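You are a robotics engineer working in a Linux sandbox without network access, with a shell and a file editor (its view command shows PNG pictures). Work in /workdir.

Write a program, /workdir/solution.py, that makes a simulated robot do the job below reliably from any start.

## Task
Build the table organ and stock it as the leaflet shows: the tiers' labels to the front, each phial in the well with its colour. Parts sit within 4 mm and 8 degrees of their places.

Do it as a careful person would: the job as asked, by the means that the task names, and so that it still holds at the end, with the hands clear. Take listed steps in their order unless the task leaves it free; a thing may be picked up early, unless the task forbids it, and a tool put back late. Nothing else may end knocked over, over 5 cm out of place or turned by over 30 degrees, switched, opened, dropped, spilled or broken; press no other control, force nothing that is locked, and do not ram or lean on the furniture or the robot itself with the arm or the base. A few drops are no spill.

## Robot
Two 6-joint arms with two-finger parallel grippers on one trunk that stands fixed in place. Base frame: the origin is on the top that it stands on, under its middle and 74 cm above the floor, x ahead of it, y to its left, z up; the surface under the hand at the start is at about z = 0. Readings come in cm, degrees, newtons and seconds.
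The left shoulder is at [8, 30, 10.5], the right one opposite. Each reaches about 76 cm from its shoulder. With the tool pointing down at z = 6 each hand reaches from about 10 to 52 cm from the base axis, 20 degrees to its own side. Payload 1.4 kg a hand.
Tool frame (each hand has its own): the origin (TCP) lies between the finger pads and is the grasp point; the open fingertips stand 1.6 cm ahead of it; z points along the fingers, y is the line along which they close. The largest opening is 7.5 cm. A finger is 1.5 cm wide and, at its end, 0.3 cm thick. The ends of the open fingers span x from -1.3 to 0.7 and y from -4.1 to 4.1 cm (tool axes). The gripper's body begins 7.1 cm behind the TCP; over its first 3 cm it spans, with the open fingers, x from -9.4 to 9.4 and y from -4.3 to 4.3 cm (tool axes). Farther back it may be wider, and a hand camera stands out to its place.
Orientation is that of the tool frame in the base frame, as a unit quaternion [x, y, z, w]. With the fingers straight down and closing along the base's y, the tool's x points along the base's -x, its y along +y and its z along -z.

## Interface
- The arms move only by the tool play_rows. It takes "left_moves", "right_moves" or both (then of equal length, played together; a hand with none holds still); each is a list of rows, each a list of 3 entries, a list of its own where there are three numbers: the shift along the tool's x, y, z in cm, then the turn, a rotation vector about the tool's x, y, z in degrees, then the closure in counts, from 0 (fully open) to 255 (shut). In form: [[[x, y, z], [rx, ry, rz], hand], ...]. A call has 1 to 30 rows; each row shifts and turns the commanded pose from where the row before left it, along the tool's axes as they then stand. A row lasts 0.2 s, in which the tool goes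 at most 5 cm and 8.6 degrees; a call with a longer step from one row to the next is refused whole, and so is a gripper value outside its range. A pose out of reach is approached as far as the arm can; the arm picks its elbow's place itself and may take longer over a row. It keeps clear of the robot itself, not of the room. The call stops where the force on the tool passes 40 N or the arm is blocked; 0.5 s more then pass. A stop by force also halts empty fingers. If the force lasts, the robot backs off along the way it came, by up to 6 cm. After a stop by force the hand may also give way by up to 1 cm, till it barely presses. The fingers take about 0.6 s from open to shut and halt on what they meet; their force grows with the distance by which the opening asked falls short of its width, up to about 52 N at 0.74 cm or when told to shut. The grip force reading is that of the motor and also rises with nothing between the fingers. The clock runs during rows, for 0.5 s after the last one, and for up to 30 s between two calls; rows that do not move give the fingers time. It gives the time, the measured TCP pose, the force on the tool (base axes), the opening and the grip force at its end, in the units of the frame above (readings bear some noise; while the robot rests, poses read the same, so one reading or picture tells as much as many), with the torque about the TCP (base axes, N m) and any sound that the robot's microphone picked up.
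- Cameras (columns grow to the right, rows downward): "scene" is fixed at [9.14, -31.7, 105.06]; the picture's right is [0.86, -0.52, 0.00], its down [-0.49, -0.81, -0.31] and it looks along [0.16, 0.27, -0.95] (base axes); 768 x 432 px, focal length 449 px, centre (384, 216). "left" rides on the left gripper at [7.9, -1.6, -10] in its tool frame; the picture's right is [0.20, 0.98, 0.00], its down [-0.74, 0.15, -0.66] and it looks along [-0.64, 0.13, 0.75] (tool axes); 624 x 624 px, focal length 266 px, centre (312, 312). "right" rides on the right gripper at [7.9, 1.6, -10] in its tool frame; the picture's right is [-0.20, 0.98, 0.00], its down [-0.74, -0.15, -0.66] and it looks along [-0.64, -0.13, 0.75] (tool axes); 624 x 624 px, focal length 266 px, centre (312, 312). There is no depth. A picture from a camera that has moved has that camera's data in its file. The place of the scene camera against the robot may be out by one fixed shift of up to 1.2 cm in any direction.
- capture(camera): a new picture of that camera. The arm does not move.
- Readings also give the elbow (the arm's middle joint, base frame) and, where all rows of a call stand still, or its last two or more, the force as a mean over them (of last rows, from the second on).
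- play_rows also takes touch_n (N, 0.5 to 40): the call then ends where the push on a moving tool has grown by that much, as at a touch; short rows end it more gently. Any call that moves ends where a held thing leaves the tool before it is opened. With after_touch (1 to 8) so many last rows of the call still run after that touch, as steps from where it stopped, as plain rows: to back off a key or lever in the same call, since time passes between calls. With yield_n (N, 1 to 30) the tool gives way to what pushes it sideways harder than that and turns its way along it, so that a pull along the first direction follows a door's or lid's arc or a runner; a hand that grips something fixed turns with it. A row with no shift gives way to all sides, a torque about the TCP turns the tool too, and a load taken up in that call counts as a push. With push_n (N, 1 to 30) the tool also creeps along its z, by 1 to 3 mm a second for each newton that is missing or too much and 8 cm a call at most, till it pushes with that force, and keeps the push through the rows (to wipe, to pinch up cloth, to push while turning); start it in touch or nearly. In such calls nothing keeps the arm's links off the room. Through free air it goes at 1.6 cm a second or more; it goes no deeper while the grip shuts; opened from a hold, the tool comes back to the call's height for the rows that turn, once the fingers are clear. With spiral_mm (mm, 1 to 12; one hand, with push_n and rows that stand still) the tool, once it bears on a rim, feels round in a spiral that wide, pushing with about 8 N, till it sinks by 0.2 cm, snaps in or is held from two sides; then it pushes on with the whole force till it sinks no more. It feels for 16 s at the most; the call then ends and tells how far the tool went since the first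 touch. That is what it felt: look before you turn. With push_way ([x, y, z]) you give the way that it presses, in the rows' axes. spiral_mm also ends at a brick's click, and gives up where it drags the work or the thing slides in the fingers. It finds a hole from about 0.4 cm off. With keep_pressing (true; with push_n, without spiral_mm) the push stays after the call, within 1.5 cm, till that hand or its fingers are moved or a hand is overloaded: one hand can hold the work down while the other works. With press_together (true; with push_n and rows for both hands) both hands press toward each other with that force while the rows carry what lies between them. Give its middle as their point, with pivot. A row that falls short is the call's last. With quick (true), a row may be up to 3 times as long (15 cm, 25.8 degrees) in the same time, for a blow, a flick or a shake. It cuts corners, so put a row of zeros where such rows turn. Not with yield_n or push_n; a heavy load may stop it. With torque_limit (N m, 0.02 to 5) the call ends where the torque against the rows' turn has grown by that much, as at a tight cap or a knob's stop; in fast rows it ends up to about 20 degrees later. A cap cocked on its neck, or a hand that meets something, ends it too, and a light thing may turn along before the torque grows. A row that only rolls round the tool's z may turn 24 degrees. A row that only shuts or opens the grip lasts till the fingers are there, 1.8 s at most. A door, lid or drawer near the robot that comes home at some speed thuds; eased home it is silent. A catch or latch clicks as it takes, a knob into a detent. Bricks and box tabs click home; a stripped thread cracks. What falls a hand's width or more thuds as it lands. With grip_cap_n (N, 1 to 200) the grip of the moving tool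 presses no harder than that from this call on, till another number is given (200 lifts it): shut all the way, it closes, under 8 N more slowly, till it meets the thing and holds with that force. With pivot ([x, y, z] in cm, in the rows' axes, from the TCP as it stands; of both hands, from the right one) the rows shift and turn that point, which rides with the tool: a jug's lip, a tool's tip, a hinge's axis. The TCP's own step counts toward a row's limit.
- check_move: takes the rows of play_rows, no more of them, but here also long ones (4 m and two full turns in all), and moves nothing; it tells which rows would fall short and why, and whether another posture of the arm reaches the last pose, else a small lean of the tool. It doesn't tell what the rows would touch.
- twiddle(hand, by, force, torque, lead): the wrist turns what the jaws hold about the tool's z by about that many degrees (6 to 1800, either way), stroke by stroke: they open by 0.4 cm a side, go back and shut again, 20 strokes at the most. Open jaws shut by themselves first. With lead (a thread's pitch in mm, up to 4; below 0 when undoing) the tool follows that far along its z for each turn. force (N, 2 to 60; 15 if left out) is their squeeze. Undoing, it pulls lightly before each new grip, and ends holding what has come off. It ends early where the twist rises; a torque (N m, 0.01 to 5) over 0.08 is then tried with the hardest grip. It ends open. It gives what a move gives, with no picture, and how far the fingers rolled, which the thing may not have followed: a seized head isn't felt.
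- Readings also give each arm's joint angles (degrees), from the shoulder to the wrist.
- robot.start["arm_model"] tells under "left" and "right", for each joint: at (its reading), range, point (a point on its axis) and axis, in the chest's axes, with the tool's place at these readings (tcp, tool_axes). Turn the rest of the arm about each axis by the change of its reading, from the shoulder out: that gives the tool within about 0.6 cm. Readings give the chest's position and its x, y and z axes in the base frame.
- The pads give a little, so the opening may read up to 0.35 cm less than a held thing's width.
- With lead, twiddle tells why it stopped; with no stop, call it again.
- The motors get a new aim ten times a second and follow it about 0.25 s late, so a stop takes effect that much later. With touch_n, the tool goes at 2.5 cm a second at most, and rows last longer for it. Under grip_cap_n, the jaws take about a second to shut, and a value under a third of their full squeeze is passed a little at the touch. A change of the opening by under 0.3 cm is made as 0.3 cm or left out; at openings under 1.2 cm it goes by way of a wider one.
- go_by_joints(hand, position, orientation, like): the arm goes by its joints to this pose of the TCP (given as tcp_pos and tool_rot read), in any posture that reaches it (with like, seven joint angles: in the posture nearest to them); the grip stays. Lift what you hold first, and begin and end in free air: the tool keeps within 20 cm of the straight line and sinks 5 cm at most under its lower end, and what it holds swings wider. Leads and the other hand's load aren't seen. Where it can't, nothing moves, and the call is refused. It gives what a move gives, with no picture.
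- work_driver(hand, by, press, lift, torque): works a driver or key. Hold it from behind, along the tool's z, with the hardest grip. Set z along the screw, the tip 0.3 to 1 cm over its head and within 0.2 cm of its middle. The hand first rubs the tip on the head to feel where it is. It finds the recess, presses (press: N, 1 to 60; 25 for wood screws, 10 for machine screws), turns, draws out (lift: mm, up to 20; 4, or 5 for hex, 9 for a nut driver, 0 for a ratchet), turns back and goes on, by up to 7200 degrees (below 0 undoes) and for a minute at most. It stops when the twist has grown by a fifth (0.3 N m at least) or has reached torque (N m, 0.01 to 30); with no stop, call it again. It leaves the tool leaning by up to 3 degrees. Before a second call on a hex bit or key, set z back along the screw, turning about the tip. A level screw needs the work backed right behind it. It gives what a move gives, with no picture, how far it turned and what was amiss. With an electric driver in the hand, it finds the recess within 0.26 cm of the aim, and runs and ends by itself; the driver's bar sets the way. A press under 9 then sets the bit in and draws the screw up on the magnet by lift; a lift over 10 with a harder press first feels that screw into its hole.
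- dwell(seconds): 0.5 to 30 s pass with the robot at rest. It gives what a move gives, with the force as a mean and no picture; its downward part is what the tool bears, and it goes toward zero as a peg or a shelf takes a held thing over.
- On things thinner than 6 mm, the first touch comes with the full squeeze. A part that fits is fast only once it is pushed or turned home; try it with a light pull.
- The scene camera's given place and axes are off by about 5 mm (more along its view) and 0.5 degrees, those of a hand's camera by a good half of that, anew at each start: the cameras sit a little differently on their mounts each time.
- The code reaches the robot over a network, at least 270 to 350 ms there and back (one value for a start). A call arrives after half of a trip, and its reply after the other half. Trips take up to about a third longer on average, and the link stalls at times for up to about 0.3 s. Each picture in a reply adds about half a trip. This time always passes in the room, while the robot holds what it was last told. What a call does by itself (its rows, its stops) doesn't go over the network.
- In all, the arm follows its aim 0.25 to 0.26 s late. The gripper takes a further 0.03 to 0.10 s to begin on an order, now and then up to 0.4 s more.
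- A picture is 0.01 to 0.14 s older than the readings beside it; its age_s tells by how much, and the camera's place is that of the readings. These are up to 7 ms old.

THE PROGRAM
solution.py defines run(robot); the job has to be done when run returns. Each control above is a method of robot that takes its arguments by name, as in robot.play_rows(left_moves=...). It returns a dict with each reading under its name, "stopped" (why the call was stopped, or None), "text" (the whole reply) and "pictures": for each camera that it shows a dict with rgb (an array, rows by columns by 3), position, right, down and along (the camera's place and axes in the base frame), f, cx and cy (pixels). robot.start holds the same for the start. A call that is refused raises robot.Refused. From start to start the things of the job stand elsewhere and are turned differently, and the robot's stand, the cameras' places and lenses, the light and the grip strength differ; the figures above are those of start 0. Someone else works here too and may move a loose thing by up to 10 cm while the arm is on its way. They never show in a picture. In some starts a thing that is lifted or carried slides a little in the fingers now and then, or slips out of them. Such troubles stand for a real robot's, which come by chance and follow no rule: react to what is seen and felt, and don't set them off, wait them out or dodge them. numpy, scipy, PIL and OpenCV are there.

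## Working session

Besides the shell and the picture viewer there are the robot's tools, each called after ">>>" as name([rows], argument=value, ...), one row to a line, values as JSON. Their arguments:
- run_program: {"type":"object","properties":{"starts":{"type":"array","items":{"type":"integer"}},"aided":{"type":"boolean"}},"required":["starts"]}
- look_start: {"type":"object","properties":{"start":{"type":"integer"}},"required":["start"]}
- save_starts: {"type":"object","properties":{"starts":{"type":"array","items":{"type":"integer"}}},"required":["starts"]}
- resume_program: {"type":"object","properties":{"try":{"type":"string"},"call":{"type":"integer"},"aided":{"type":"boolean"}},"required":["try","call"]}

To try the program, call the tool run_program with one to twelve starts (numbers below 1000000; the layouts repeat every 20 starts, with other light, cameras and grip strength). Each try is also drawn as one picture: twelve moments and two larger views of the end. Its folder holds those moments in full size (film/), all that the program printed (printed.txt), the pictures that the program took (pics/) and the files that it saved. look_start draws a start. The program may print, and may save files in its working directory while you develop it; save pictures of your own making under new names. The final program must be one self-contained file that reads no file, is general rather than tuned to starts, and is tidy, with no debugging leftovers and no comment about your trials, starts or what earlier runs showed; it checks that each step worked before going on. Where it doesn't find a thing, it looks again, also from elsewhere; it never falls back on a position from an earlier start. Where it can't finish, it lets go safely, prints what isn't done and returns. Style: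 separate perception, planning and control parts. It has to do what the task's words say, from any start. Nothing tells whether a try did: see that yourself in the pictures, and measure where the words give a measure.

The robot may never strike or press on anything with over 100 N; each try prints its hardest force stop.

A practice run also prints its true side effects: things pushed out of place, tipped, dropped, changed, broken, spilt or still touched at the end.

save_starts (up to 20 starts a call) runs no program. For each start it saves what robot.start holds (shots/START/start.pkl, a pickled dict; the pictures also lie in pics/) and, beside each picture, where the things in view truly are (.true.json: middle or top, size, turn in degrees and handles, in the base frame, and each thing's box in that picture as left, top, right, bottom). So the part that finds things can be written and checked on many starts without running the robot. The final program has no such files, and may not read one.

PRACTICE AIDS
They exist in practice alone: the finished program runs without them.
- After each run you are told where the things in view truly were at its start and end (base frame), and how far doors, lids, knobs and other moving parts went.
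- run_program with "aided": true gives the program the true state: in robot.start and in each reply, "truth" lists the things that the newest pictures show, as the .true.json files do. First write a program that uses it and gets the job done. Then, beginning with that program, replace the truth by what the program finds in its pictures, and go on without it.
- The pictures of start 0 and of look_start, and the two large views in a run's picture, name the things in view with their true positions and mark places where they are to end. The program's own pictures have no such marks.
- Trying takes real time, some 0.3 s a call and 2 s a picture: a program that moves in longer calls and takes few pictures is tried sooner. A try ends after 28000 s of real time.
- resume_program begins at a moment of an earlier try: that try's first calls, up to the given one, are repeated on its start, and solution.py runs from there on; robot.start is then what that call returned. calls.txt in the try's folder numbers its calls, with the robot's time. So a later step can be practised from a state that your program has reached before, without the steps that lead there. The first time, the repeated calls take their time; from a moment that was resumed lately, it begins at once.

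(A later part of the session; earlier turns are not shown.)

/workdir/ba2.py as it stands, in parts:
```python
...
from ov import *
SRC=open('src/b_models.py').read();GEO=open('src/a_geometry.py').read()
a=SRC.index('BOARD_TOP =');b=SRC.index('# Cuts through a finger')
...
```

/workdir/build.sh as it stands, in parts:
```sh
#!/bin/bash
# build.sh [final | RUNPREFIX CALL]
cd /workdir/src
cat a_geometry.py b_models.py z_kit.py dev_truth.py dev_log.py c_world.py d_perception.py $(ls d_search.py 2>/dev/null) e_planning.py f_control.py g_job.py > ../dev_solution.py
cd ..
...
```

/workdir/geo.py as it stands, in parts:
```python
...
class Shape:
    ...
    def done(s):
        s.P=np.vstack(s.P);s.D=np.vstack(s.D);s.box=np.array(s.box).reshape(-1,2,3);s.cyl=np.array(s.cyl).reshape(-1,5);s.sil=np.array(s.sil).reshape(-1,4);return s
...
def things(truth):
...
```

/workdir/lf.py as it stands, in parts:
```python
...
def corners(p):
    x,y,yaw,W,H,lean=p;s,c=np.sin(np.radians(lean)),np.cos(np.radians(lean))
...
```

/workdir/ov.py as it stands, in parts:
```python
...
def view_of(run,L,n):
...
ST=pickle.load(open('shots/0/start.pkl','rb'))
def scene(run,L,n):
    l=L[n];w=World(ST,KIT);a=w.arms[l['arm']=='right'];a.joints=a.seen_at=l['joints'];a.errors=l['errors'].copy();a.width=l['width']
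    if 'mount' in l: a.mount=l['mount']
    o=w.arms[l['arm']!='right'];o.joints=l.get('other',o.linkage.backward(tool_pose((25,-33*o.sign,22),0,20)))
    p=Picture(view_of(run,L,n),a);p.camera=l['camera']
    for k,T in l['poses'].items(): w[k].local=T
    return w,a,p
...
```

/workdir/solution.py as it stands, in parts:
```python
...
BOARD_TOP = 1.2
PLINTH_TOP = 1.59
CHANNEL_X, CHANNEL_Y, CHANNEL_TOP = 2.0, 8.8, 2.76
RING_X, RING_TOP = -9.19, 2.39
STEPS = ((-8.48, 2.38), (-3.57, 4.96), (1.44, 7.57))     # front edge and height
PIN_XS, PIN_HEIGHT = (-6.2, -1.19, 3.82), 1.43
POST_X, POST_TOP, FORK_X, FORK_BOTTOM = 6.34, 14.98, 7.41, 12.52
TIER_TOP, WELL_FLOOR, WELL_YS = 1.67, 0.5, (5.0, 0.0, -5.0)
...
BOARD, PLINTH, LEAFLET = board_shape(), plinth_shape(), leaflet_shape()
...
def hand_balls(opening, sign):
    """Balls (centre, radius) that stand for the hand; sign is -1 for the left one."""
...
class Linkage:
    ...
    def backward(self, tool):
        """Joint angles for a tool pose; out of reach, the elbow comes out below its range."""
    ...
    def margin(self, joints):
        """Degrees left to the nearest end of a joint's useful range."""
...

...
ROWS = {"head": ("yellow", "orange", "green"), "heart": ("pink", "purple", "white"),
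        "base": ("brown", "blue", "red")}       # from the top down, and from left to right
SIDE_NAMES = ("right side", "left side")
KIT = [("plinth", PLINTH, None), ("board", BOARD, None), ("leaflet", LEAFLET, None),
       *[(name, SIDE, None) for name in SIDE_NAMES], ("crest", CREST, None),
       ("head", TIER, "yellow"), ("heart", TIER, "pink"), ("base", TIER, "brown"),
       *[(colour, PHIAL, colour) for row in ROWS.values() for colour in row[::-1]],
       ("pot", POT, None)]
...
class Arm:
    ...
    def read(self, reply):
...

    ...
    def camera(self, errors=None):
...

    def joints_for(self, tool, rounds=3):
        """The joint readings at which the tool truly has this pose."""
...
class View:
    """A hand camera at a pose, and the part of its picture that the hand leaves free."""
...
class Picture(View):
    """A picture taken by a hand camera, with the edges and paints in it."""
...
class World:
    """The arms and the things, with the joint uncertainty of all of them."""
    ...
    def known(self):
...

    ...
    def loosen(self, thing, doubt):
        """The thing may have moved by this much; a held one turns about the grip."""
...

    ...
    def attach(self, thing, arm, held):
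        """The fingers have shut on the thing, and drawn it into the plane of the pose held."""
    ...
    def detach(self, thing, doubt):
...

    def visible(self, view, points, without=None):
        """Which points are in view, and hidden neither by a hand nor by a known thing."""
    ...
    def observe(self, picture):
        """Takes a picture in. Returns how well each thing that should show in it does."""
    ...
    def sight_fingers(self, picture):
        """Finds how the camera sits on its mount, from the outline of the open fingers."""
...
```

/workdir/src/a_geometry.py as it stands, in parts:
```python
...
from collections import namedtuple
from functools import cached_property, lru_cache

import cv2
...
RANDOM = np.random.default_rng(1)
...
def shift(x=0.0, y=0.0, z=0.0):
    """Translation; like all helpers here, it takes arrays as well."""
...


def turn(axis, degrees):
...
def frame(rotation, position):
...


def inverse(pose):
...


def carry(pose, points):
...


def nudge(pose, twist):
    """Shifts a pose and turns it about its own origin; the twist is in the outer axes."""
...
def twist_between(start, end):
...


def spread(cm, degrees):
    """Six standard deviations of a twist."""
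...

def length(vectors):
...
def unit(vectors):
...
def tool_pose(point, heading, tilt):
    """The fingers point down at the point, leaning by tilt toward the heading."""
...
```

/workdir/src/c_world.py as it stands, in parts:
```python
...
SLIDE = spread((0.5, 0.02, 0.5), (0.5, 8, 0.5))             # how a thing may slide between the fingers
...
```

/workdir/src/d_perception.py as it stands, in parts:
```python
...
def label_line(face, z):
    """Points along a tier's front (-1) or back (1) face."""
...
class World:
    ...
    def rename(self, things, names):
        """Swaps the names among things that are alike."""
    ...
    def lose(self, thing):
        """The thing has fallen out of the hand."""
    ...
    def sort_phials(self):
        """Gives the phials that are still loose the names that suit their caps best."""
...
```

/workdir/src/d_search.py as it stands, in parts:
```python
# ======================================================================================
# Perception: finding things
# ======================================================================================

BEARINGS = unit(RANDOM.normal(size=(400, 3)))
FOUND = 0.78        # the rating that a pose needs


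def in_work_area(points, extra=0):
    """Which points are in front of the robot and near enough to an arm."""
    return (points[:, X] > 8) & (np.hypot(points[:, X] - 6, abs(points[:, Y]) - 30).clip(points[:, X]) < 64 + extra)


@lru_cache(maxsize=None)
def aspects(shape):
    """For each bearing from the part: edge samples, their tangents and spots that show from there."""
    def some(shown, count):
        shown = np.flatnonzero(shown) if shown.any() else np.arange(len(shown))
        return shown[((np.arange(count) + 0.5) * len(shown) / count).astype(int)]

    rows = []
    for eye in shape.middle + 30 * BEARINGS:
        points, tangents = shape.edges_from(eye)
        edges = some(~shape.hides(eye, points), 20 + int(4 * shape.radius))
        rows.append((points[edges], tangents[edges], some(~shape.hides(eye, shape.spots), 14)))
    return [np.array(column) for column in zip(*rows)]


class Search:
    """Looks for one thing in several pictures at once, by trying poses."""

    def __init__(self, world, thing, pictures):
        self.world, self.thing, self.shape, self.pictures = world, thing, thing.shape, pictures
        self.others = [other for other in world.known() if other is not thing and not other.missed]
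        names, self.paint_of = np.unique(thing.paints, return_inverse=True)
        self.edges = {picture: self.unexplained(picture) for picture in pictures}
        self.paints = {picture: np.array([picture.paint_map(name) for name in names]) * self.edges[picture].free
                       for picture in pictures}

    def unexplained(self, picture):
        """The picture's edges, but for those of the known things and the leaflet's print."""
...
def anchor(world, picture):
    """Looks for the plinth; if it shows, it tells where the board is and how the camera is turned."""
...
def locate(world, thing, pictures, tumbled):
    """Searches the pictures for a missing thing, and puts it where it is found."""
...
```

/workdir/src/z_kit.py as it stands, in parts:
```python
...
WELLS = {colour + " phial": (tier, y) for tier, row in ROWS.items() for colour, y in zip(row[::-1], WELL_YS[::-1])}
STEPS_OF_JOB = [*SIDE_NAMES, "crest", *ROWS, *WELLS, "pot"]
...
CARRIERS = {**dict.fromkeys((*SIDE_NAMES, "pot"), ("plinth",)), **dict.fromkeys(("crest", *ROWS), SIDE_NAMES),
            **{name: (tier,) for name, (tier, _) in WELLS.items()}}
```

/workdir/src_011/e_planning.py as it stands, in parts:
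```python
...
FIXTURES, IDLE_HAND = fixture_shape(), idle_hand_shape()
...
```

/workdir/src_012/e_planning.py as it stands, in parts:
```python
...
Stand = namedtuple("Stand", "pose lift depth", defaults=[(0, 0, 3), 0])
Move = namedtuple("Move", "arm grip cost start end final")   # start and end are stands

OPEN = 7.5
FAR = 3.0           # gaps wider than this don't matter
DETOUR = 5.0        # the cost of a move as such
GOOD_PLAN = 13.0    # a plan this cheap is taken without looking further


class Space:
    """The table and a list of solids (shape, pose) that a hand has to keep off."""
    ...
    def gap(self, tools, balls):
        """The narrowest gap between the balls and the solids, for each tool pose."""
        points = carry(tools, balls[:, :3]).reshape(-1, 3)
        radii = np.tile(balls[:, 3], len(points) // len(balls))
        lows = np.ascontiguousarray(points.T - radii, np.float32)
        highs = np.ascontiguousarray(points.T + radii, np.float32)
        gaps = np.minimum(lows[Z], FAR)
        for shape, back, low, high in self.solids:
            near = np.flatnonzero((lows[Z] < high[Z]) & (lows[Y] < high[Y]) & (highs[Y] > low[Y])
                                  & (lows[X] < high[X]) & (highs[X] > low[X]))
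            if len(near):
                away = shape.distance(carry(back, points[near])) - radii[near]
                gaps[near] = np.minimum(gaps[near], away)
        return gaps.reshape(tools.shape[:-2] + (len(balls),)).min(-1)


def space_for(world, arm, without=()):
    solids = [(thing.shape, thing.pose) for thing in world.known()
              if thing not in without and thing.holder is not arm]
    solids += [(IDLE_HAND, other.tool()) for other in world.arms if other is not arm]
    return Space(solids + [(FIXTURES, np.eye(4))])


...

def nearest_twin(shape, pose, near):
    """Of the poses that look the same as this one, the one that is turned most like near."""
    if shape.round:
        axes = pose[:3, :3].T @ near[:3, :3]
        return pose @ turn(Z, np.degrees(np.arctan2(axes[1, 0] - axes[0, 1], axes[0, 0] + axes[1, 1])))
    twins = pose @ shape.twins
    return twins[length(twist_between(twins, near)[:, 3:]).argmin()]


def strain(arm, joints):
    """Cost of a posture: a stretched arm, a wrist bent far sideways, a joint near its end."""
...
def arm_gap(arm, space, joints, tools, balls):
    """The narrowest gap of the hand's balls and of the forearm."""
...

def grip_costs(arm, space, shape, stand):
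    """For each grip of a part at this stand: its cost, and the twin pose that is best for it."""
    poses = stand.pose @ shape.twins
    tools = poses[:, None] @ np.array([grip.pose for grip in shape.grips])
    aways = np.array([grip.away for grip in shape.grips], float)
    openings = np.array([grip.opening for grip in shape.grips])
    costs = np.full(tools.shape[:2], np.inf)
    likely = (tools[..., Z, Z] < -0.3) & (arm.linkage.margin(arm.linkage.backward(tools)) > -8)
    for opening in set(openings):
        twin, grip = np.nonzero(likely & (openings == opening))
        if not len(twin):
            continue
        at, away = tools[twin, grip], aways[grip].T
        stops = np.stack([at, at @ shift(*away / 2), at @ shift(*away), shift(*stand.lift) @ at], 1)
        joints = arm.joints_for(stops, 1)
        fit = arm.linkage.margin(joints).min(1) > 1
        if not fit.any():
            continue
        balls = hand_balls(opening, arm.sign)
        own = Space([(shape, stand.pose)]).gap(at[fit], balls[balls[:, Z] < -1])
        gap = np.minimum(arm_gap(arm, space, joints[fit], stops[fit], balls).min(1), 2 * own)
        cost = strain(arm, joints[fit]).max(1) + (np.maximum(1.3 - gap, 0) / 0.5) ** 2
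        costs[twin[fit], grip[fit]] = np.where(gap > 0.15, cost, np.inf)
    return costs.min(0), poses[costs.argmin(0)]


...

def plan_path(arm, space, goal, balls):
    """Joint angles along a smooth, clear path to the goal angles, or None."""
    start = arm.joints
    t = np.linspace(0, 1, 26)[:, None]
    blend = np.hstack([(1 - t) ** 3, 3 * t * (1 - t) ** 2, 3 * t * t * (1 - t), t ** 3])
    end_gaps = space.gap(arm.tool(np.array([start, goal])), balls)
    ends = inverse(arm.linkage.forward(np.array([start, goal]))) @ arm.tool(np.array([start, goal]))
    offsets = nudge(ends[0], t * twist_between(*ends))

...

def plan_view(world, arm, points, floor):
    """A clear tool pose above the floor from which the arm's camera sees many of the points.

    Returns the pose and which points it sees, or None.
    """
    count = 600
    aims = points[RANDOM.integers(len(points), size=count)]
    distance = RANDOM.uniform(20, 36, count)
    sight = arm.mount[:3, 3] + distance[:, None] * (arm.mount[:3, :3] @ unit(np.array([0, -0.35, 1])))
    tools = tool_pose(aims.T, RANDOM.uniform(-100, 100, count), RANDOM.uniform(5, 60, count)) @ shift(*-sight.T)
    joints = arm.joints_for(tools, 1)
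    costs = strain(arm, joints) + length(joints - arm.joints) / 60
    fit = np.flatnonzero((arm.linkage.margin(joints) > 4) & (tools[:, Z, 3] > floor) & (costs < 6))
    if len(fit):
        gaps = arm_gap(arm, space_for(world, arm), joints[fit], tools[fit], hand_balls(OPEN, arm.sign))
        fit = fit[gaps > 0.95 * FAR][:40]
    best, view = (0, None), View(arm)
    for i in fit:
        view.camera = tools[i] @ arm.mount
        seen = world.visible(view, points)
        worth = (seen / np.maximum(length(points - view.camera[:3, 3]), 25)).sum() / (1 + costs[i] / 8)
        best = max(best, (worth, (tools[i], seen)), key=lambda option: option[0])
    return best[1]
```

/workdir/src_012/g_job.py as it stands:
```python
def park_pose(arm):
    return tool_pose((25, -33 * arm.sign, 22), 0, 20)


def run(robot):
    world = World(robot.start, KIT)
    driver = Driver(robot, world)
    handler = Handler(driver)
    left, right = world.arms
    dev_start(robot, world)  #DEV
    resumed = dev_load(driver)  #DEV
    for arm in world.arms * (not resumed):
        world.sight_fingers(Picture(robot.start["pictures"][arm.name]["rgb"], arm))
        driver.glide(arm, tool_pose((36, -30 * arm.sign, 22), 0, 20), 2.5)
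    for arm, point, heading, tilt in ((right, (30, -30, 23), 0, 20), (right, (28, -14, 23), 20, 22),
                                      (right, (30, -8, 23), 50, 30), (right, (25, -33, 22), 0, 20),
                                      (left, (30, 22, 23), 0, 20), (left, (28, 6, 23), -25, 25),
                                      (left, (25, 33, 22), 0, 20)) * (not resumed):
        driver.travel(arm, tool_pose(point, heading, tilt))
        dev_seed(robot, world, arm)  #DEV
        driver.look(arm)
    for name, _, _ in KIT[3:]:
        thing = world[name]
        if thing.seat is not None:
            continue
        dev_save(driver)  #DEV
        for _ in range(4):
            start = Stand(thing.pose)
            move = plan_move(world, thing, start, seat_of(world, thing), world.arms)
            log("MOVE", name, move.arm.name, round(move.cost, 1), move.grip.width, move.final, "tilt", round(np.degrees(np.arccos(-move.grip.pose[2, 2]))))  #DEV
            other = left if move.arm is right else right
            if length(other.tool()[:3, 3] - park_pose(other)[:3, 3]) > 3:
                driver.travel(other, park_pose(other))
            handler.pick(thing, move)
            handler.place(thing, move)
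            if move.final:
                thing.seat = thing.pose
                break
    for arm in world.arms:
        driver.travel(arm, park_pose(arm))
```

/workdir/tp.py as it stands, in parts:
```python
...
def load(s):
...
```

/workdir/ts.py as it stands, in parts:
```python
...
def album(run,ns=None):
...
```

```bash
cd /workdir; python - <<'E'
p='src/d_search.py';s=open(p).read()
s=s.replace('''    return (points[:, X] > 8) & (np.hypot(points[:, X] - 6, abs(points[:, Y]) - 30).clip(points[:, X]) < 64 + extra)
''','''    ahead, aside = points[:, X] - 6, abs(points[:, Y]) - 30
    return (ahead > 2) & (aside < 35) & (np.hypot(ahead, aside) < 59 + extra)
''')
open(p,'w').write(s)

p='src/e_planning.py';s=open(p).read()
a=s.index("def space_for(");b=s.index("def nearest_twin(")
s=s[:a]+'''def park_pose(arm):
    return tool_pose((25, -33 * arm.sign, 22), 0, 20)


def solids_of(layout, without=None):
    return [(KIT[name], pose) for name, pose in layout.items() if name != without]


def space_for(world, arm):
    """What the arm has to keep off at present."""
    other = arm.other
    solids = [(FIXTURES, np.eye(4)), (IDLE_HAND, other.tool())]
    if other.load:
        solids.append((other.load.shape, other.load.pose))
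    return Space(solids_of(world.layout()) + solids)


def space_in(layout, arm, name):
    """What the arm would have to keep off in this layout to move that part, with the other arm parked."""
    return Space(solids_of(layout, name) + [(FIXTURES, np.eye(4)), (IDLE_HAND, park_pose(arm.other))])


def across_sides(layout, x, z):
    """A pose midway between the same point of both sides, with its y axis through both."""
    right, left = (carry(layout[name], np.array([[x, 0, z]]))[0] for name in SIDE_NAMES)
    across = unit(left - right)
    forward = unit(np.cross(across, layout["plinth"][:3, Z]))
    return frame(np.c_[forward, across, np.cross(forward, across)], (left + right) / 2)


def seat_of(layout, name):
    """Where a part belongs, from the poses of the parts that carry it."""
    if name in SIDE_NAMES:
        channel = shift(CHANNEL_X, CHANNEL_Y * (2 * SIDE_NAMES.index(name) - 1), PLINTH_TOP)
        return Stand(layout["plinth"] @ channel, (0, 0, 3), CHANNEL_TOP - PLINTH_TOP)
    if name in ROWS:
        step = 2 - list(ROWS).index(name)
        return Stand(across_sides(layout, PIN_XS[step], STEPS[step][1]), (-1.2, 0, 3), PIN_HEIGHT)
    if name in WELLS:
        tier, y = WELLS[name]
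        return Stand(layout[tier] @ shift(0, y, WELL_FLOOR), (0, 0, 2.8), TIER_TOP - WELL_FLOOR)
    if name == "crest":
        return Stand(across_sides(layout, FORK_X, FORK_BOTTOM), (0, 0, 3.3), POST_TOP - FORK_BOTTOM)
    return Stand(layout["plinth"] @ shift(RING_X, 0, PLINTH_TOP), (0, 0, 2.4), RING_TOP - PLINTH_TOP)


def is_seated(layout, name, cm, degrees):
    """Whether a part is that near to its seat."""
    if not all(each in layout for each in (name, *CARRIERS[name])):
        return False
    shape, pose = KIT[name], layout[name]
    seat = nearest_twin(shape, seat_of(layout, name).pose, pose)
    return (length(carry(pose, shape.keys) - carry(seat, shape.keys)).max() < cm
            and np.degrees(length(twist_between(seat, pose)[3:])) < degrees)


'''+s[b:]
a=s.index("def grip_costs(");b=s.index("def plan_path(")
s=s[:a]+'''def grip_costs(arm, space, shape, stand, grips):
    """For each grip of a part at this stand: its cost, and the twin pose that is best for it."""
    poses = stand.pose @ shape.twins
    tools = poses[:, None] @ np.array([grip.pose for grip in grips])
    aways = np.array([grip.away for grip in grips], float)
    openings = np.array([grip.opening for grip in grips])
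    costs = np.full(tools.shape[:2], np.inf)
    likely = (tools[..., Z, Z] < 0.1) & (tools[..., Z, 3] - 11 * tools[..., Z, Z] > 8)
    likely &= arm.linkage.margin(arm.linkage.backward(tools)) > -8
    for opening in set(openings):
        twin, grip = np.nonzero(likely & (openings == opening))
        if not len(twin):
            continue
        at, away = tools[twin, grip], aways[grip].T
        stops = np.stack([at, at @ shift(*away / 2), at @ shift(*away), shift(*stand.lift) @ at], 1)
        joints = arm.joints_for(stops, 1)
        fit = arm.linkage.margin(joints).min(1) > 1
        if not fit.any():
            continue
        balls = hand_balls(opening, arm.sign)
        own = Space([(shape, stand.pose)]).gap(at[fit], balls[balls[:, Z] < -1])
        gap = np.minimum(arm_gap(arm, space, joints[fit], stops[fit], balls).min(1), 2 * own)
        cost = strain(arm, joints[fit]).max(1) + (np.maximum(1.3 - gap, 0) / 0.5) ** 2
        costs[twin[fit], grip[fit]] = np.where(gap > 0.15, cost, np.inf)
    return costs.min(0) + [grip.cost / 2 for grip in grips], poses[costs.argmin(0)]


def ease_of_grip(world, layout, name):
    """The cost of the best grip on a part in this layout."""
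    shape = KIT[name]
    return min(grip_costs(arm, space_in(layout, arm, name), shape, Stand(layout[name]), shape.grips)[0].min()
               for arm in world.arms)


def free_stands(layout, thing, apart):
    """Clear places where a part can be set down: its racks, then others in random order."""
    shape, board = thing.shape, layout["board"]
    loose = Space([solid for solid in solids_of(layout, thing.name) if solid[0] is not BOARD])
    low, high = BOARD.boxes[0, :, :2]
    stands = []
    for rest in shape.rests:
        if rest is not shape.rests[0] and rest[Z, :3] @ thing.pose[Z, :3] < 0.7 and not (
                shape.round and thing.pose[Z, Z] < 0.7):
            continue
        outline = carry(rest, shape.points[::len(shape.points) // 40]) * [1, 1, 0]
        x, y = RANDOM.uniform(low - (4, 12), high + (0, 12), (int(300 * shape.radius ** 2), 2)).T
        places = shift(x, y) @ turn(Z, 15 * RANDOM.integers(24, size=len(x)))
        rim = carry(places, outline)[..., :2]
        on_board = ((rim > low + 0.3) & (rim < high - 0.3)).all((1, 2))
        beside = ((rim < low - 1) | (rim > high + 1)).all(1).any(1) & (rim > low - (6, 16)).all((1, 2))
        beside &= (rim < high + (0, 16)).all((1, 2))
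        places = board @ (shift(z=-BOARD_TOP * beside) @ places)[on_board | beside]
        balls = np.c_[outline + [0, 0, 1.12], np.zeros(len(outline))]
        clear = Space(solids_of(layout, thing.name)).gap(places, balls) > 1.1
        clear &= loose.gap(shift(z=2) @ places, balls) > apart
        stands += [Stand(place @ rest) for place in places[clear]]
    racks = [board @ rack for rack in shape.racks]
    return ([Stand(rack) for rack in racks if loose.gap(rack, shape.hull) > 0.9]
            + [stands[i] for i in RANDOM.permutation(len(stands))])


def plan_move(world, thing, later=None, whim=0.0):
    """The next move that brings a part toward its seat, or None.

    Where no good grip serves both ends, the way leads over free places. With a later layout, the
    move only sets the part aside, where it can be taken on from then. Whim varies the choice of grip.
    """
    shape, name, now = thing.shape, thing.name, world.layout()
    layouts = [now, later] if later else [now]
    spaces = [[space_in(layout, arm, name) for arm in world.arms] for layout in layouts]
    whims = RANDOM.uniform(0, whim, (2, len(shape.grips)))
    goal = seat_of(layouts[-1], name)
    start = Stand(thing.pose)
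    if length(goal.pose[:3, 3] - thing.pose[:3, 3]) < goal.depth + 1:
        start = goal._replace(pose=thing.pose)
    stands, costs, poses, spare, batch = [], [], [], None, [start, goal]
    while True:
        for stand in batch:
            found = [[grip_costs(arm, space, shape, stand, shape.grips) for arm, space in zip(world.arms, pair)]
                     for pair in spaces]
            stands.append(stand)
            costs.append([[cost for cost, _ in pair] for pair in found])
            poses.append([pose for _, pose in found[0]])
        first, then = np.array(costs)[:, 0] + whims, np.array(costs)[:, -1]
        if not (np.isfinite(first[0]).any() and np.isfinite(then[1]).any()):
            return None
        legs = (then[:, None] + then[None]).min((2, 3)) + DETOUR
        to_goal = np.where(np.arange(len(stands)) == 1, 0, np.inf)
        for _ in range(3):
            to_goal = np.minimum(to_goal, (legs + to_goal).min(1))
        totals = (first[0] + first).min((1, 2)) + DETOUR + to_goal
        totals[:2 if later else 1] = np.inf
        if totals.min() <= GOOD_PLAN + whim + 0.15 * (len(stands) - 2) or len(stands) > 250:
            break
        spare = free_stands(now, thing, 2.8 if later else 1.1) if spare is None else spare
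        if not spare:
            break
        batch, spare = spare[:30], spare[30:]
    end = totals.argmin()
    if not np.isfinite(totals[end]):
        return None
    arm, grip = np.unravel_index((first[0] + first[end]).argmin(), first[0].shape)
    return Move(thing, world.arms[arm], shape.grips[grip], start._replace(pose=poses[0][arm][grip]),
                stands[end]._replace(pose=poses[end][arm][grip]), end == 1)


def plan_step(world, names, whim):
    """The next move toward seating the first of these parts, or None.

    A later part that would be shut in by then, or one that is in the way now, is set aside first.
    """
    now = world.layout()
    later, laters = dict(now), {}
    for name in names:
        laters[name] = dict(later)
        later[name] = seat_of(later, name).pose
    for name in names[1:]:
        if length(now[name][:2, 3] - now["plinth"][:2, 3]) < 24:
            cost = ease_of_grip(world, laters[name], name)
            if cost > SHUT_IN and ease_of_grip(world, now, name) < cost - 3:
                move = plan_move(world, world[name], laters[name])
                if move:
                    return move
    move = plan_move(world, world[names[0]], whim=whim)
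    for name in sorted(names[1:], key=lambda name: length(now[name][:3, 3] - now[names[0]][:3, 3]))[:4]:
        rest = {other: pose for other, pose in now.items() if other != name}
        if not move and ease_of_grip(world, now, names[0]) == np.inf > ease_of_grip(world, rest, names[0]):
            move = plan_move(world, world[name], laters[name])
    return move


def plan_set_down(world, move):
    """Moves that would take the held part of a failed move out of the hand, best first."""
    thing, arm, layout = move.thing, move.arm, world.layout()
    space, grip = space_in(layout, arm, thing.name), move.grip._replace(pose=inverse(thing.local))
    stands = [move.start._replace(depth=0), *free_stands(layout, thing, 1.1)[:150], move.end]
    options = []
    for stand in stands:
        (cost,), (pose,) = grip_costs(arm, space, thing.shape, stand, [grip])
        if cost < np.inf:
            final = move.final and stand is move.end
            cost += 5 * (stand is not stands[0]) + 100 * (stand is move.end)
            options.append((cost, move._replace(end=stand._replace(pose=pose), final=final)))
    return [option for _, option in sorted(options, key=lambda option: option[0])]


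'''+s[b:]
s=s.replace('Move = namedtuple("Move", "arm grip cost start end final")   # start and end are stands','Move = namedtuple("Move", "thing arm grip start end final")   # start and end are stands')
s=s.replace("GOOD_PLAN = 13.0    # a plan this cheap is taken without looking further\n","GOOD_PLAN = 13.0    # a plan this cheap is taken without looking further\nSHUT_IN = 9.0       # a part whose best grip costs more is hard to get at\n")
s=s.replace("gaps.reshape(tools.shape[:-2] + (len(balls),)).min(-1)","gaps.reshape(tools.shape[:-2] + (len(balls),)).min(-1)")
a=s.index("def plan_view(")
s=s[:a]+'''def plan_view(world, arms, points, floor, normals=None):
    """The arm and its clear tool pose, above the floor, that show the points best; or None.

    With normals, the points lie on faces, which are to be seen squarely.
    """
    best = (0, None)
    for arm in arms:
        count, balls = 800, hand_balls(max(arm.width, 4), arm.sign)
        aims = points[RANDOM.integers(len(points), size=count)]
        distance = RANDOM.uniform(18, 36, count)
        sight = arm.mount[:3, 3] + distance[:, None] * (arm.mount[:3, :3] @ unit(np.array([0, -0.35, 1])))
        tools = tool_pose(aims.T, RANDOM.uniform(-110, 110, count), RANDOM.uniform(0, 60, count))
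        tools = tools @ shift(*-sight.T)
        joints = arm.joints_for(tools, 1)
        costs = strain(arm, joints) + length(joints - arm.joints) / 80
        lowest = (carry(tools, balls[:, :3])[..., Z] - balls[:, 3]).min(1)
        fit = np.flatnonzero((arm.linkage.margin(joints) > 4) & (lowest > floor) & (costs < 7))
        if len(fit):
            space = space_for(world, arm) if arm.other.load else space_in(world.layout(), arm, None)
            fit = fit[arm_gap(arm, space, joints[fit], tools[fit], balls) > 0.95 * FAR][:40]
        view = View(arm)
        if not arm.other.load:
            view.other_hand = park_pose(arm.other)
        for i in fit:
            view.camera = tools[i] @ arm.mount
            rays = view.camera[:3, 3] - points
            worth = world.visible(view, points) / np.maximum(length(rays), 25)
            if normals is not None:
                worth *= np.clip((unit(rays) * normals).sum(1), 0, 0.6)
            best = max(best, (worth.sum() / (1 + costs[i] / 8), (arm, tools[i])), key=lambda option: option[0])
    return best[1]


'''
open(p,'w').write(s)

open('src/f_control.py','w').write('''# ======================================================================================
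# Control
# ======================================================================================

class Trouble(Exception):
    """A step didn't work out; the job looks again and tries anew."""


class Driver:
    """Moves the arms and takes the pictures."""

    def __init__(self, robot, world):
        self.robot, self.world = robot, world
        self.closure = {arm: 0 for arm in world.arms}
        self.held_width = {}
        self.last_picture = None

    def send(self, arm, rows, **options):
        try:
            reply = self.robot.play_rows(**{arm.name + "_moves": rows}, **options)
        except self.robot.Refused as refusal:
            raise Trouble(f"a move was refused: {refusal}") from None
        for each in self.world.arms:
            each.read(reply)
        record(reply, arm, rows, options)  #DEV
        return reply["stopped"]

    def play(self, arm, readings, **options):
        """Leads the tool through these poses, given as they would read. Returns whether it touched."""
        poses = np.concatenate([arm.reading[None], readings])
        steps = twist_between(np.eye(4), inverse(poses[:-1]) @ poses[1:])
        rows = [[step[:3].tolist(), np.degrees(step[3:]).tolist(), self.closure[arm]] for step in steps]
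        stopped = None
        while rows and not stopped:
            stopped, rows = self.send(arm, rows[:30], **options), rows[30:]
        if arm.load and stopped and "left the tool" in stopped:
            self.send(arm, [[[0, 0, 0], [0, 0, 0], self.closure[arm]]] * 4)
        for each in self.world.arms:
            if each.load and each.width < 0.5 * self.held_width[each]:
                name = each.load.name
                self.world.lose(each.load)
                raise Trouble(f"the {name} slipped out of the hand")
        if stopped and "touch_n" not in options:
            raise Trouble(stopped)
        return bool(stopped)

    def open_to(self, arm, opening):
        """Sets the opening that the fingers take with the next move."""
        self.closure[arm] = round(255 * (1 - opening / OPEN))

    def work_fingers(self, arm, opening, squeeze=200):
        self.open_to(arm, opening)
        self.send(arm, [[[0, 0, 0], [0, 0, 0], self.closure[arm]]] * 2, grip_cap_n=squeeze)
        self.held_width[arm] = arm.width

    def glide(self, arm, tool, step=1.0, **options):
        """Goes straight to a true tool pose, by so many cm a row."""
        twist = twist_between(arm.reading, arm.linkage.forward(arm.joints_for(tool)))
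        rows = 1 + int(max(length(twist[:3]) / step, length(twist[3:]) / 0.07))
        return self.play(arm, nudge(arm.reading, np.arange(1, rows + 1)[:, None] / rows * twist), **options)

    def feel(self, arm, tool, step=0.1, within=0.08):
        """Creeps toward a true tool pose, with a few light pushes where something is in the way.

        Returns how far it has remained short.
        """
        way = unit(twist_between(arm.tool(), tool)[:3])
        for _ in range(3):
            touched = self.glide(arm, tool, step, touch_n=8)
            short = twist_between(arm.tool(), tool)[:3] @ way
            if not touched and short < within:
                break
            log("    push", touched, twist_between(arm.tool(), tool)[:3], arm.force)  #DEV
        return short

    def balls_of(self, arm):
        """Balls that stand for the hand and its load."""
        balls = hand_balls(max(arm.width, OPEN * (1 - self.closure[arm] / 255)), arm.sign)
        if arm.load:
            hull = arm.load.shape.hull
            balls = np.vstack([balls, np.c_[carry(arm.load.local, hull[:, :3]), hull[:, 3]]])
        return balls

    def roomiest(self, arm, tools, gap):
        """The first of these tool poses that is in easy reach and has this gap all round, or None."""
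        joints = arm.joints_for(tools)
        gaps = arm_gap(arm, space_for(self.world, arm), joints, tools, self.balls_of(arm))
        return next(iter(tools[(arm.linkage.margin(joints) > 3) & (gaps > gap)]), None)

    def travel(self, arm, tool):
        """Goes to a true tool pose along a clear path."""
        goal = arm.joints_for(tool)
        if arm.linkage.margin(goal) < -4:
            raise Trouble("a pose is out of reach")
        for _ in range(3):
            path = plan_path(arm, space_for(self.world, arm), goal, self.balls_of(arm))
            if path is not None:
                break
        else:
            raise Trouble("there is no clear path")
        tools = arm.linkage.forward(path)
        steps = twist_between(tools[:-1], tools[1:])
        effort = np.maximum(length(steps[:, :3]) / 4.0, np.degrees(length(steps[:, 3:])) / 7.0)
        effort = np.r_[0, np.cumsum(effort + 1e-6)]
        time = np.linspace(0, 1, int(1.6 * effort[-1]) + 4)[1:]
        gone = effort[-1] * (3 * time ** 2 - 2 * time ** 3)
        self.play(arm, arm.linkage.forward(np.transpose([np.interp(gone, effort, angles) for angles in path.T])))

    def park(self, arm):
        if length(twist_between(arm.tool(), park_pose(arm)) / spread(3, 10)) > 1:
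            self.travel(arm, park_pose(arm))

    def settle(self, arm, tool, keys=np.zeros((1, 3)), within=0.06, tries=4):
        """Corrects till the key points (tool frame) are where this tool pose puts them."""
        for _ in range(tries):
            now = arm.tool()
            miss = (carry(tool, keys) - carry(now, keys)) * [1, 1, 0.4]
            twist = twist_between(now, tool)
            if length(miss).max() < within and np.degrees(length(twist[3:])) < 1:
                return
            self.glide(arm, nudge(now, 0.8 * twist))

    def look(self, arm):
        """Takes a picture and lets the world learn from it."""
        picture = Picture(self.robot.capture(camera=arm.name)["pictures"][arm.name]["rgb"], arm)
        before = arm.camera()  #DEV
        if self.world["plinth"].local is None:
            anchor(self.world, picture)
        else:
            self.world.observe(picture)
        if self.world["board"].local is not None:
            picture.over_board = inverse(self.world["board"].pose) @ picture.camera
            self.last_picture = picture
        record_look(self, picture, before)  #DEV
        return picture


class Scout:
    """Looks round the table for the things, and for those that have gone from their places."""

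    # Tool point, heading and tilt for the right arm; the left one takes their mirror images.
    OVERVIEWS = (((28, -14, 23), 20, 22), ((29, -7, 23), 45, 28), ((24, -24, 22), 0, 14), ((30, -36, 23), 0, 22))
    ROUNDS = 14

    def __init__(self, driver):
        self.driver, self.world = driver, driver.world
        self.album = []

    def look(self, arm):
        picture = self.driver.look(arm)
        if picture.matched:
            self.album = self.album[-7:] + [picture]

    def search(self, tumbled):
        for picture in self.album:
            picture.camera, picture.explained = self.world["board"].pose @ picture.over_board, {}
        for thing in self.world.missing():
            locate(self.world, thing, self.album, tumbled or thing.fell_at is not None)

    def survey(self, start):
        driver, world = self.driver, self.world
        for arm in world.arms:
            world.sight_fingers(Picture(start["pictures"][arm.name]["rgb"], arm))
            driver.glide(arm, tool_pose((36, -30 * arm.sign, 22), 0, 20), 2.5)
        for _ in range(2):
            for arm in world.arms[::-1]:
                for (x, y, z), heading, tilt in self.OVERVIEWS:
                    driver.travel(arm, tool_pose((x, y * arm.sign, z), heading * arm.sign, tilt))
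                    self.look(arm)
                driver.park(arm)
                if self.album:
                    self.search(False)
            if len(self.album) > 4:
                return
        raise Trouble("the plinth isn't to be seen")

    def view(self, points, floor, normals=None):
        found = plan_view(self.world, self.world.arms, points, floor, normals)
        if found:
            arm, tool = found
            self.driver.park(arm.other)
            self.driver.open_to(arm, OPEN)
            self.driver.travel(arm, tool)
            self.look(arm)

    def sweep(self, thing, radius):
        """Looks where the thing may be and where the album shows least."""
        grid = np.stack(np.meshgrid(np.arange(12.0, 62, 2), np.arange(-64.0, 65, 2), 3.5), -1).reshape(-1, 3)
        grid = grid[in_work_area(grid)]
        centre = thing.pose[:3, 3] if thing.missed else thing.fell_at
        if centre is None:
            centre, radius = carry(self.world["board"].pose, BOARD.middle[None])[0], radius + 30
        weights = np.exp(-2 * (length(grid - centre * [1, 1, 0]) / radius) ** 4)
        for picture in self.album:
            weights[self.world.visible(picture, grid) & (length(grid - picture.camera[:3, 3]) < 40)] *= 0.3
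        tallest = max(each.shape.corners[:, Z].max() for each in self.world.missing() if each.shape is not LEAFLET
                      or each is thing)
        self.view(grid[RANDOM.choice(len(grid), 150, p=weights / weights.sum())], np.clip(tallest + 3.5, 11, 18.5))

    def find_missing(self):
        """Looks, and looks again from elsewhere, till every thing is known."""
        for turn_number in range(self.ROUNDS):
            missing = self.world.missing()
            if not missing:
                return
            log("MISSING", [thing.name for thing in missing])  #DEV
            fallen = any(thing.fell_at is not None for thing in missing)
            if turn_number or fallen or not self.album:
                self.sweep(missing[turn_number % len(missing)], 11 + 2 * turn_number)
            if len(self.album) > fallen:
                self.search(turn_number % 3 == 2 and len(self.album) > 1)
        if self.world.missing():
            raise Trouble(f"the {self.world.missing()[0].name} isn't to be found")

    def read_label(self, tier):
        """Looks at the tier's long faces till it is clear which has the label."""
        for _ in range(4):
            if tier.label_votes:
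                return
            faces = [carry(tier.pose, label_line(face, 0.5)[::3]) for face in (-1, 1)]
            normals = np.repeat([-tier.pose[:3, X], tier.pose[:3, X]], len(faces[0]), 0)
            self.view(np.vstack(faces), 8, normals)
        if not tier.label_votes:
            raise Trouble(f"the label of the {tier.name} isn't to be seen")


class Pickup:
    """Takes a part up for a move."""

    def __init__(self, driver, move):
        self.driver, self.world, self.move = driver, driver.world, move
        self.thing, self.arm, self.grip = move.thing, move.arm, move.grip

    def aim(self, share):
        """The tool's pose when it has this share of its last stretch still to go."""
        return self.thing.pose @ self.grip.pose @ shift(*share * np.array(self.grip.away))

    def look(self):
        self.driver.look(self.arm)
        if self.world.missing():
            raise Trouble(f"the {self.world.missing()[0].name} isn't where it was")
        if length(twist_between(self.thing.pose, self.move.start.pose) / spread(1.5, 15)) > 1:
            raise Trouble(f"the {self.thing.name} doesn't lie as it seemed to")

    def close_in(self):
        driver, arm = self.driver, self.arm
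        driver.glide(arm, self.aim(0.55), 0.6, touch_n=8)
        self.look()
        driver.settle(arm, self.aim(0.5), within=0.1)
        if driver.feel(arm, self.aim(0), 0.4, 0.25) > 0.45:
            raise Trouble(f"something keeps the hand from the {self.thing.name}")
        driver.settle(arm, self.aim(0), within=0.08)
        self.look()
        log("  before grip", twist_between(arm.tool(), self.aim(0))[:3])  #DEV
        driver.work_fingers(arm, 0, self.thing.shape.squeeze)
        log("  width", arm.width, self.grip.width)  #DEV
        if abs(arm.width - self.grip.width) > 0.4:
            driver.work_fingers(arm, self.grip.opening)
            self.thing.missed = True
            raise Trouble(f"the fingers didn't get the {self.thing.name} right")

    def run(self):
        driver, arm, thing, start = self.driver, self.arm, self.thing, self.move.start
        thing.local = nearest_twin(thing.shape, thing.pose, start.pose)
        driver.park(arm.other)
        driver.open_to(arm, self.grip.opening)
        outlook = driver.roomiest(arm, shift(z=[6, 4, 6, 4]) @ self.aim(1) @ shift(z=[-3, -3, 0, 0]), 1.5)
        if outlook is not None:
            driver.travel(arm, outlook)
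            self.look()
        driver.travel(arm, self.aim(1))
        self.look()
        retreat = arm.tool()
        try:
            self.close_in()
        except Trouble:
            driver.glide(arm, retreat, 0.6)
            raise
        self.world.attach(thing, arm, inverse(self.grip.pose))
        thing.seated = False
        lifted = shift(*start.lift) @ arm.tool()
        driver.glide(arm, shift(z=min(start.depth + 1.5, start.lift[Z])) @ arm.tool(), 0.4)
        driver.glide(arm, lifted, 0.6)
        self.world.loosen(thing, spread((0.05, 0.02, 0.05), (0.3, 1, 0.3)))
        driver.look(arm)
        miss = twist_between(inverse(self.grip.pose), thing.local)  #DEV
        log("  in hand", miss[:3], np.degrees(miss[3:]), arm.width)  #DEV


class Delivery:
    """Brings the held part to the end of its move, feels it into place and lets it go."""

    PECKS = ((0, 0), (0, 0), (0.13, 0), (-0.13, 0), (0, 0.13), (0, -0.13))     # where to try, in turn
    TOUCHED = spread((0.05, 0.02, 0.05), (0.3, 2, 0.3))                        # how a touch shifts it in the grip

    def __init__(self, driver, move):
        self.driver, self.world, self.move = driver, driver.world, move
        self.thing, self.arm, self.shape, self.depth = move.thing, move.arm, move.thing.shape, move.end.depth
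        self.eyes = [move.arm]

    def seat(self):
        pose = seat_of(self.world.layout(), self.thing.name).pose if self.move.final else self.move.end.pose
        return nearest_twin(self.shape, pose, self.move.end.pose)

    def aim(self, offset):
        """The tool's pose that brings the part this far off its seat."""
        return offset @ self.seat() @ inverse(self.thing.local)

    def over_rim(self, pose, aside):
        upright = nearest_twin(self.shape, self.seat(), np.eye(4))
        return self.aim(shift(*aside, self.depth) @ upright @ pose @ inverse(upright))

    def heights(self):
        return (carry(self.thing.pose, self.shape.keys) - carry(self.seat(), self.shape.keys))[:, Z]

    def report(self, text):  #DEV
        miss = carry(self.thing.pose, self.shape.keys) - carry(self.seat(), self.shape.keys)  #DEV
        log(" ", text, miss.ravel(), np.degrees(twist_between(self.aim(np.eye(4)), self.arm.tool())[3:]), self.arm.force)  #DEV

    def look(self):
        """Returns whether the part was seen where it is believed to be."""
        return any([self.thing in self.driver.look(arm).matched for arm in self.eyes])

    def call_observer(self):
        """Brings the other hand's camera up to watch."""
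        points = carry(self.thing.pose, self.shape.points[::8])
        found = len(self.eyes) == 1 and plan_view(self.world, [self.arm.other], points, 10)
        if found:
            self.driver.open_to(self.arm.other, OPEN)
            self.driver.travel(*found)
            self.eyes.insert(0, self.arm.other)

    def enter(self, way, aside):
        """One try to get the part in. Returns whether it is down."""
        driver, arm = self.driver, self.arm
        keys = carry(self.thing.local, self.shape.keys)
        driver.settle(arm, shift(z=0.35) @ self.over_rim(way[0], aside), keys, 0.06, 5)
        self.report(f"hover {aside}")  #DEV
        if self.depth:
            for pose in way[1:]:
                driver.feel(arm, self.over_rim(pose, aside))
                self.report("entry")  #DEV
            self.world.loosen(self.thing, self.TOUCHED)
            self.look()
            self.report("entered")  #DEV
            if self.heights().min() > self.depth - 0.25:
                return False
        driver.feel(arm, self.aim(shift(z=-0.05)))
        self.world.loosen(self.thing, self.TOUCHED)
        self.look()
        self.report("down")  #DEV
        return self.heights().max() < max(self.depth / 2, 0.35)

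    def run(self):
        driver, arm, thing, move = self.driver, self.arm, self.thing, self.move
        way = self.shape.way_in if self.depth else np.eye(4)[None]
        driver.travel(arm, self.aim(shift(*move.end.lift)))
        self.world.loosen(thing, spread((0.03, 0.01, 0.03), (0.2, 0.5, 0.2)))
        seen = self.look()
        if not seen:
            self.call_observer()
            self.world.loosen(thing, SLIDE)
            self.look()
        if move.final and any(self.world[name].missed for name in CARRIERS[thing.name]):
            raise Trouble(f"the seat of the {thing.name} isn't where it was")
        driver.glide(arm, shift(z=0.5) @ self.over_rim(way[0], (0, 0)), 0.5)
        for attempt, aside in enumerate(self.PECKS):
            if attempt or self.shape.watched and self.depth:
                self.call_observer()
            self.look()
            if self.enter(way, aside):
                break
            driver.glide(arm, shift(z=max(self.depth + 0.6 - self.heights().min(), 0.3)) @ arm.tool(), 0.3)
        else:
            raise Trouble(f"the {thing.name} doesn't go in")
        self.world.detach(thing, spread(0.12, 1.2))
        driver.work_fingers(arm, move.grip.opening)
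        driver.glide(arm, arm.tool() @ shift(*move.grip.away), 0.6)
        self.look()
        if move.final:  #DEV
            miss = twist_between(self.seat(), thing.pose)  #DEV
            log("  placed", miss[:3], np.degrees(miss[3:]))  #DEV


''')
open('src/g_job.py','w').write('''# ======================================================================================
# The job
# ======================================================================================

class Job:
    """Seats the parts in the leaflet's order; after any trouble it looks again and plans anew."""

    MOST_TROUBLES = 9       # for one part
    MOST_MOVES = 70

    def __init__(self, robot):
        self.robot, self.world = robot, World(robot.start)
        self.driver = Driver(robot, self.world)
        self.scout = Scout(self.driver)
        self.troubles = dict.fromkeys(STEPS_OF_JOB, 0)
        self.move = None
        self.inspected = False

    def to_do(self):
        """The parts that aren't seen to sit in their seats."""
        layout = self.world.layout()
        for name in STEPS_OF_JOB:
            thing = self.world[name]
            laden = any(self.world[other].seated for other in STEPS_OF_JOB if name in CARRIERS[other])
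            thing.seated = laden or is_seated(layout, name, *((0.45, 8) if thing.seated else (0.3, 6)))
            thing.seated &= all(self.world[carrier].seated for carrier in CARRIERS[name] if carrier != "plinth")
        return [name for name in STEPS_OF_JOB if not self.world[name].seated]

    def free_hands(self):
        """Sets down what a failed move has left in a hand."""
        if self.move and self.move.arm.load:
            self.driver.park(self.move.arm.other)
            options = plan_set_down(self.world, self.move)
            if not options:
                raise Trouble(f"there is no place to set the {self.move.thing.name} down")
            log("SET DOWN", len(options), options[0].end.pose[:3, 3])  #DEV
            Delivery(self.driver, options[RANDOM.integers(min(len(options), 1 + self.trouble_run // 2))]).run()

    def get_clear(self):
        """Lifts a hand that has lost its load away from where that fell."""
        if self.move and self.move.thing.fell_at is not None and self.driver.closure[self.move.arm] == 255:
            arm = self.move.arm
            self.driver.work_fingers(arm, self.move.grip.opening)
            higher = self.driver.roomiest(arm, shift(z=[9, 7, 5, 3]) @ arm.tool() @ shift(z=-2), 0.5)
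            if higher is not None:
                self.driver.travel(arm, higher)

    def inspect(self):
        """Looks the finished organ over from the front."""
        self.driver.park(self.world.arms[0])
        points = np.vstack([carry(self.world[name].pose, KIT[name].points[::60]) for name in STEPS_OF_JOB])
        self.scout.view(points, 12)
        self.inspected = True

    def advance(self):
        """Does the next thing that has to be done. Returns False when nothing is left."""
        self.free_hands()
        self.get_clear()
        self.scout.find_missing()
        self.world.sort_phials()
        names = self.to_do()
        dev_save(self)  #DEV
        if not names:
            if self.inspected:
                return False
            self.inspect()
            return True
        if names[0] in SIDE_NAMES and names[1] in SIDE_NAMES:
            sides = [self.world[name] for name in SIDE_NAMES]
            across = [(inverse(self.world["plinth"].pose) @ side.pose)[Y, 3] for side in sides]
            self.world.rename(sides, SIDE_NAMES[::-1] if across[0] > across[1] else SIDE_NAMES)
        if names[0] in ROWS:
            self.scout.read_label(self.world[names[0]])
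        self.move = move = plan_step(self.world, names, 1.5 * self.troubles[names[0]])
        if not move:
            raise Trouble(f"there is no way to move the {names[0]}")
        log("MOVE", move.thing.name, move.arm.name, move.grip.width, "final" if move.final else move.end.pose[:3, 3], "tilt", round(np.degrees(np.arccos(-move.grip.pose[2, 2]))), f"t={DEV['t']:.0f}")  #DEV
        self.scout.album, self.inspected = [], False
        Pickup(self.driver, move).run()
        Delivery(self.driver, move).run()
        return True

    def work(self):
        if not dev_load(self):  #DEV
          self.scout.survey(self.robot.start)
        self.trouble_run = 0
        for _ in range(self.MOST_MOVES):
            try:
                if not self.advance():
                    return
                self.trouble_run = 0
            except Trouble as trouble:
                log("TROUBLE", trouble)  #DEV
                self.trouble_run += 1
                name = next((name for name in STEPS_OF_JOB if not self.world[name].seated), STEPS_OF_JOB[-1])
                self.troubles[name] += 1
                if self.troubles[name] > self.MOST_TROUBLES:
                    raise
            last = self.driver.last_picture
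            if not self.scout.album and last.matched and all(t.fell_at is None for t in self.world.missing()):
                self.scout.album = [last]
        raise Trouble("it takes too many moves")

    def withdraw(self):
        """Lets go of what is held, on a free place if at all possible, and takes both hands away."""
        for step in (self.free_hands, *(partial(self.driver.park, arm) for arm in self.world.arms * 2)):
            with suppress(Trouble):
                step()


def run(robot):
    job = Job(robot)
    dev_start(robot, job.world)  #DEV
    try:
        job.work()
    except Trouble as trouble:
        print("Stopped:", trouble)
    job.withdraw()
    layout = job.world.layout()
    undone = [name for name in STEPS_OF_JOB if job.world[name].missed or not is_seated(layout, name, 0.45, 8)]
    print("Not done: " + ", ".join(undone) if undone else "The organ is built and stocked.")
''')
p='src/a_geometry.py';s=open(p).read()
s=s.replace("from functools import cached_property, lru_cache\n","from contextlib import suppress\nfrom functools import cached_property, lru_cache, partial\n")
open(p,'w').write(s)

open('src/dev_log.py','w').write('''import pickle, time as _time  #DEV
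np.set_printoptions(suppress=True,precision=2,linewidth=250,legacy='1.25')  #DEV
DEV=dict(log=None,n=0,t=0,t0=_time.time())  #DEV
def log(*a):  #DEV
    if DEV['log'] is None: DEV['log']=open('log.txt','w')  #DEV
    print(f"{DEV['n']:3d}",*a,file=DEV['log'],flush=True)  #DEV
def record(reply,arm,rows,options):  #DEV
    DEV['n']+=1;DEV['t']=reply['t']  #DEV
    with open('calls.pkl','ab') as f: pickle.dump(dict(n=DEV['n'],arm=arm.name,rows=rows,options=options,reply={k:v for k,v in reply.items() if k!='pictures'}),f)  #DEV
    if reply['stopped'] and 'as much as was asked' not in reply['stopped']: log('  STOP',reply['stopped'][:200])  #DEV
    for l in reply.get('text','').splitlines():  #DEV
        if any(k in l for k in('sound','thud','click','heard')): log('  SOUND',l[:150])  #DEV
def record_look(driver,picture,before):  #DEV
    DEV['n']+=1;DEV['cap']=DEV.get('cap',0)+1;w=driver.world;e=twist_between(before,picture.camera);q=getattr(picture,'quality',{})  #DEV
    log('  look',picture.arm.name[0],e[:3],np.degrees(e[3:]),len(picture.matched),' '.join(f"{t.name[:4]}:{v*100:.0f}/{picture.counts[t]}{'!'*t.missed}" for t,v in q.items() if v<.55-.1*(t.name=='board') or t.holder))  #DEV
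    with open('looks.pkl','ab') as f: pickle.dump(dict(other=picture.arm.other.joints,mount=picture.arm.mount,n=DEV['n'],cap=DEV['cap'],arm=picture.arm.name,camera=picture.camera,width=picture.arm.width,joints=picture.arm.joints,errors=picture.arm.errors.copy(),poses={t.name:t.pose for t in w.known()},held=[t.name for t in w.known() if t.holder],quality={t.name:(v,picture.counts[t]) for t,v in q.items()}),f)  #DEV
def dev_start(robot,world):  #DEV
    pass  #DEV
def dev_save(job):  #DEV
    w=job.world;pickle.dump(dict(cov=w.cov,arms=[(a.errors,a.mount,a.seen_at,job.driver.closure[a]) for a in w.arms],things={n:{k:v for k,v in vars(t).items() if k not in('shape','holder')} for n,t in w.things.items()}),open(f"state_{DEV['n']+DEV.get('n0',0)}.pkl",'wb'))  #DEV
    if globals().get('DEV_STOP') and DEV['n']>=DEV_STOP:  #DEV
        for t in w.known(): log('  at',t.name,carry(t.pose,t.shape.middle[None])[0],round(np.degrees(np.arctan2(t.pose[1,0],t.pose[0,0]))),round(t.pose[2,2],2),t.label_votes)  #DEV
        raise SystemExit  #DEV
def dev_load(job):  #DEV
    if 'DEV_STATE' not in globals(): return False  #DEV
    s=pickle.loads(DEV_STATE);w=job.world;w.cov=s['cov'];DEV['n0']=DEV_N  #DEV
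    for a,v in zip(w.arms,s['arms']): a.errors,a.mount,a.seen_at,job.driver.closure[a]=v  #DEV
    for n,v in s['things'].items(): vars(w[n]).update(v)  #DEV
    return True  #DEV
''')
s=open('build.sh').read().replace(' dev_truth.py','');open('build.sh','w').write(s)
s=open('ov.py').read()
s=s.replace("World(ST,KIT)","World(ST)").replace("for k,T in l['poses'].items(): w[k].local=T","for k,T in l['poses'].items(): w[NM(k)].local=T")
s=s.replace("def scene(","NM=lambda k:k if k in KIT else k+' tier' if k+' tier' in KIT else k+' phial'\ndef scene(")
s=s.replace("    p=Picture(view_of(run,L,n),a)","    o.errors=next((L[m]['errors'] for m in sorted(L,key=lambda m:abs(m-n)) if L[m]['arm']!=l['arm']),o.errors)\n    p=Picture(view_of(run,L,n),a)")
open('ov.py','w').write(s)
E
./build.sh; wc -l solution.py
```

```text
2212 solution.py
```

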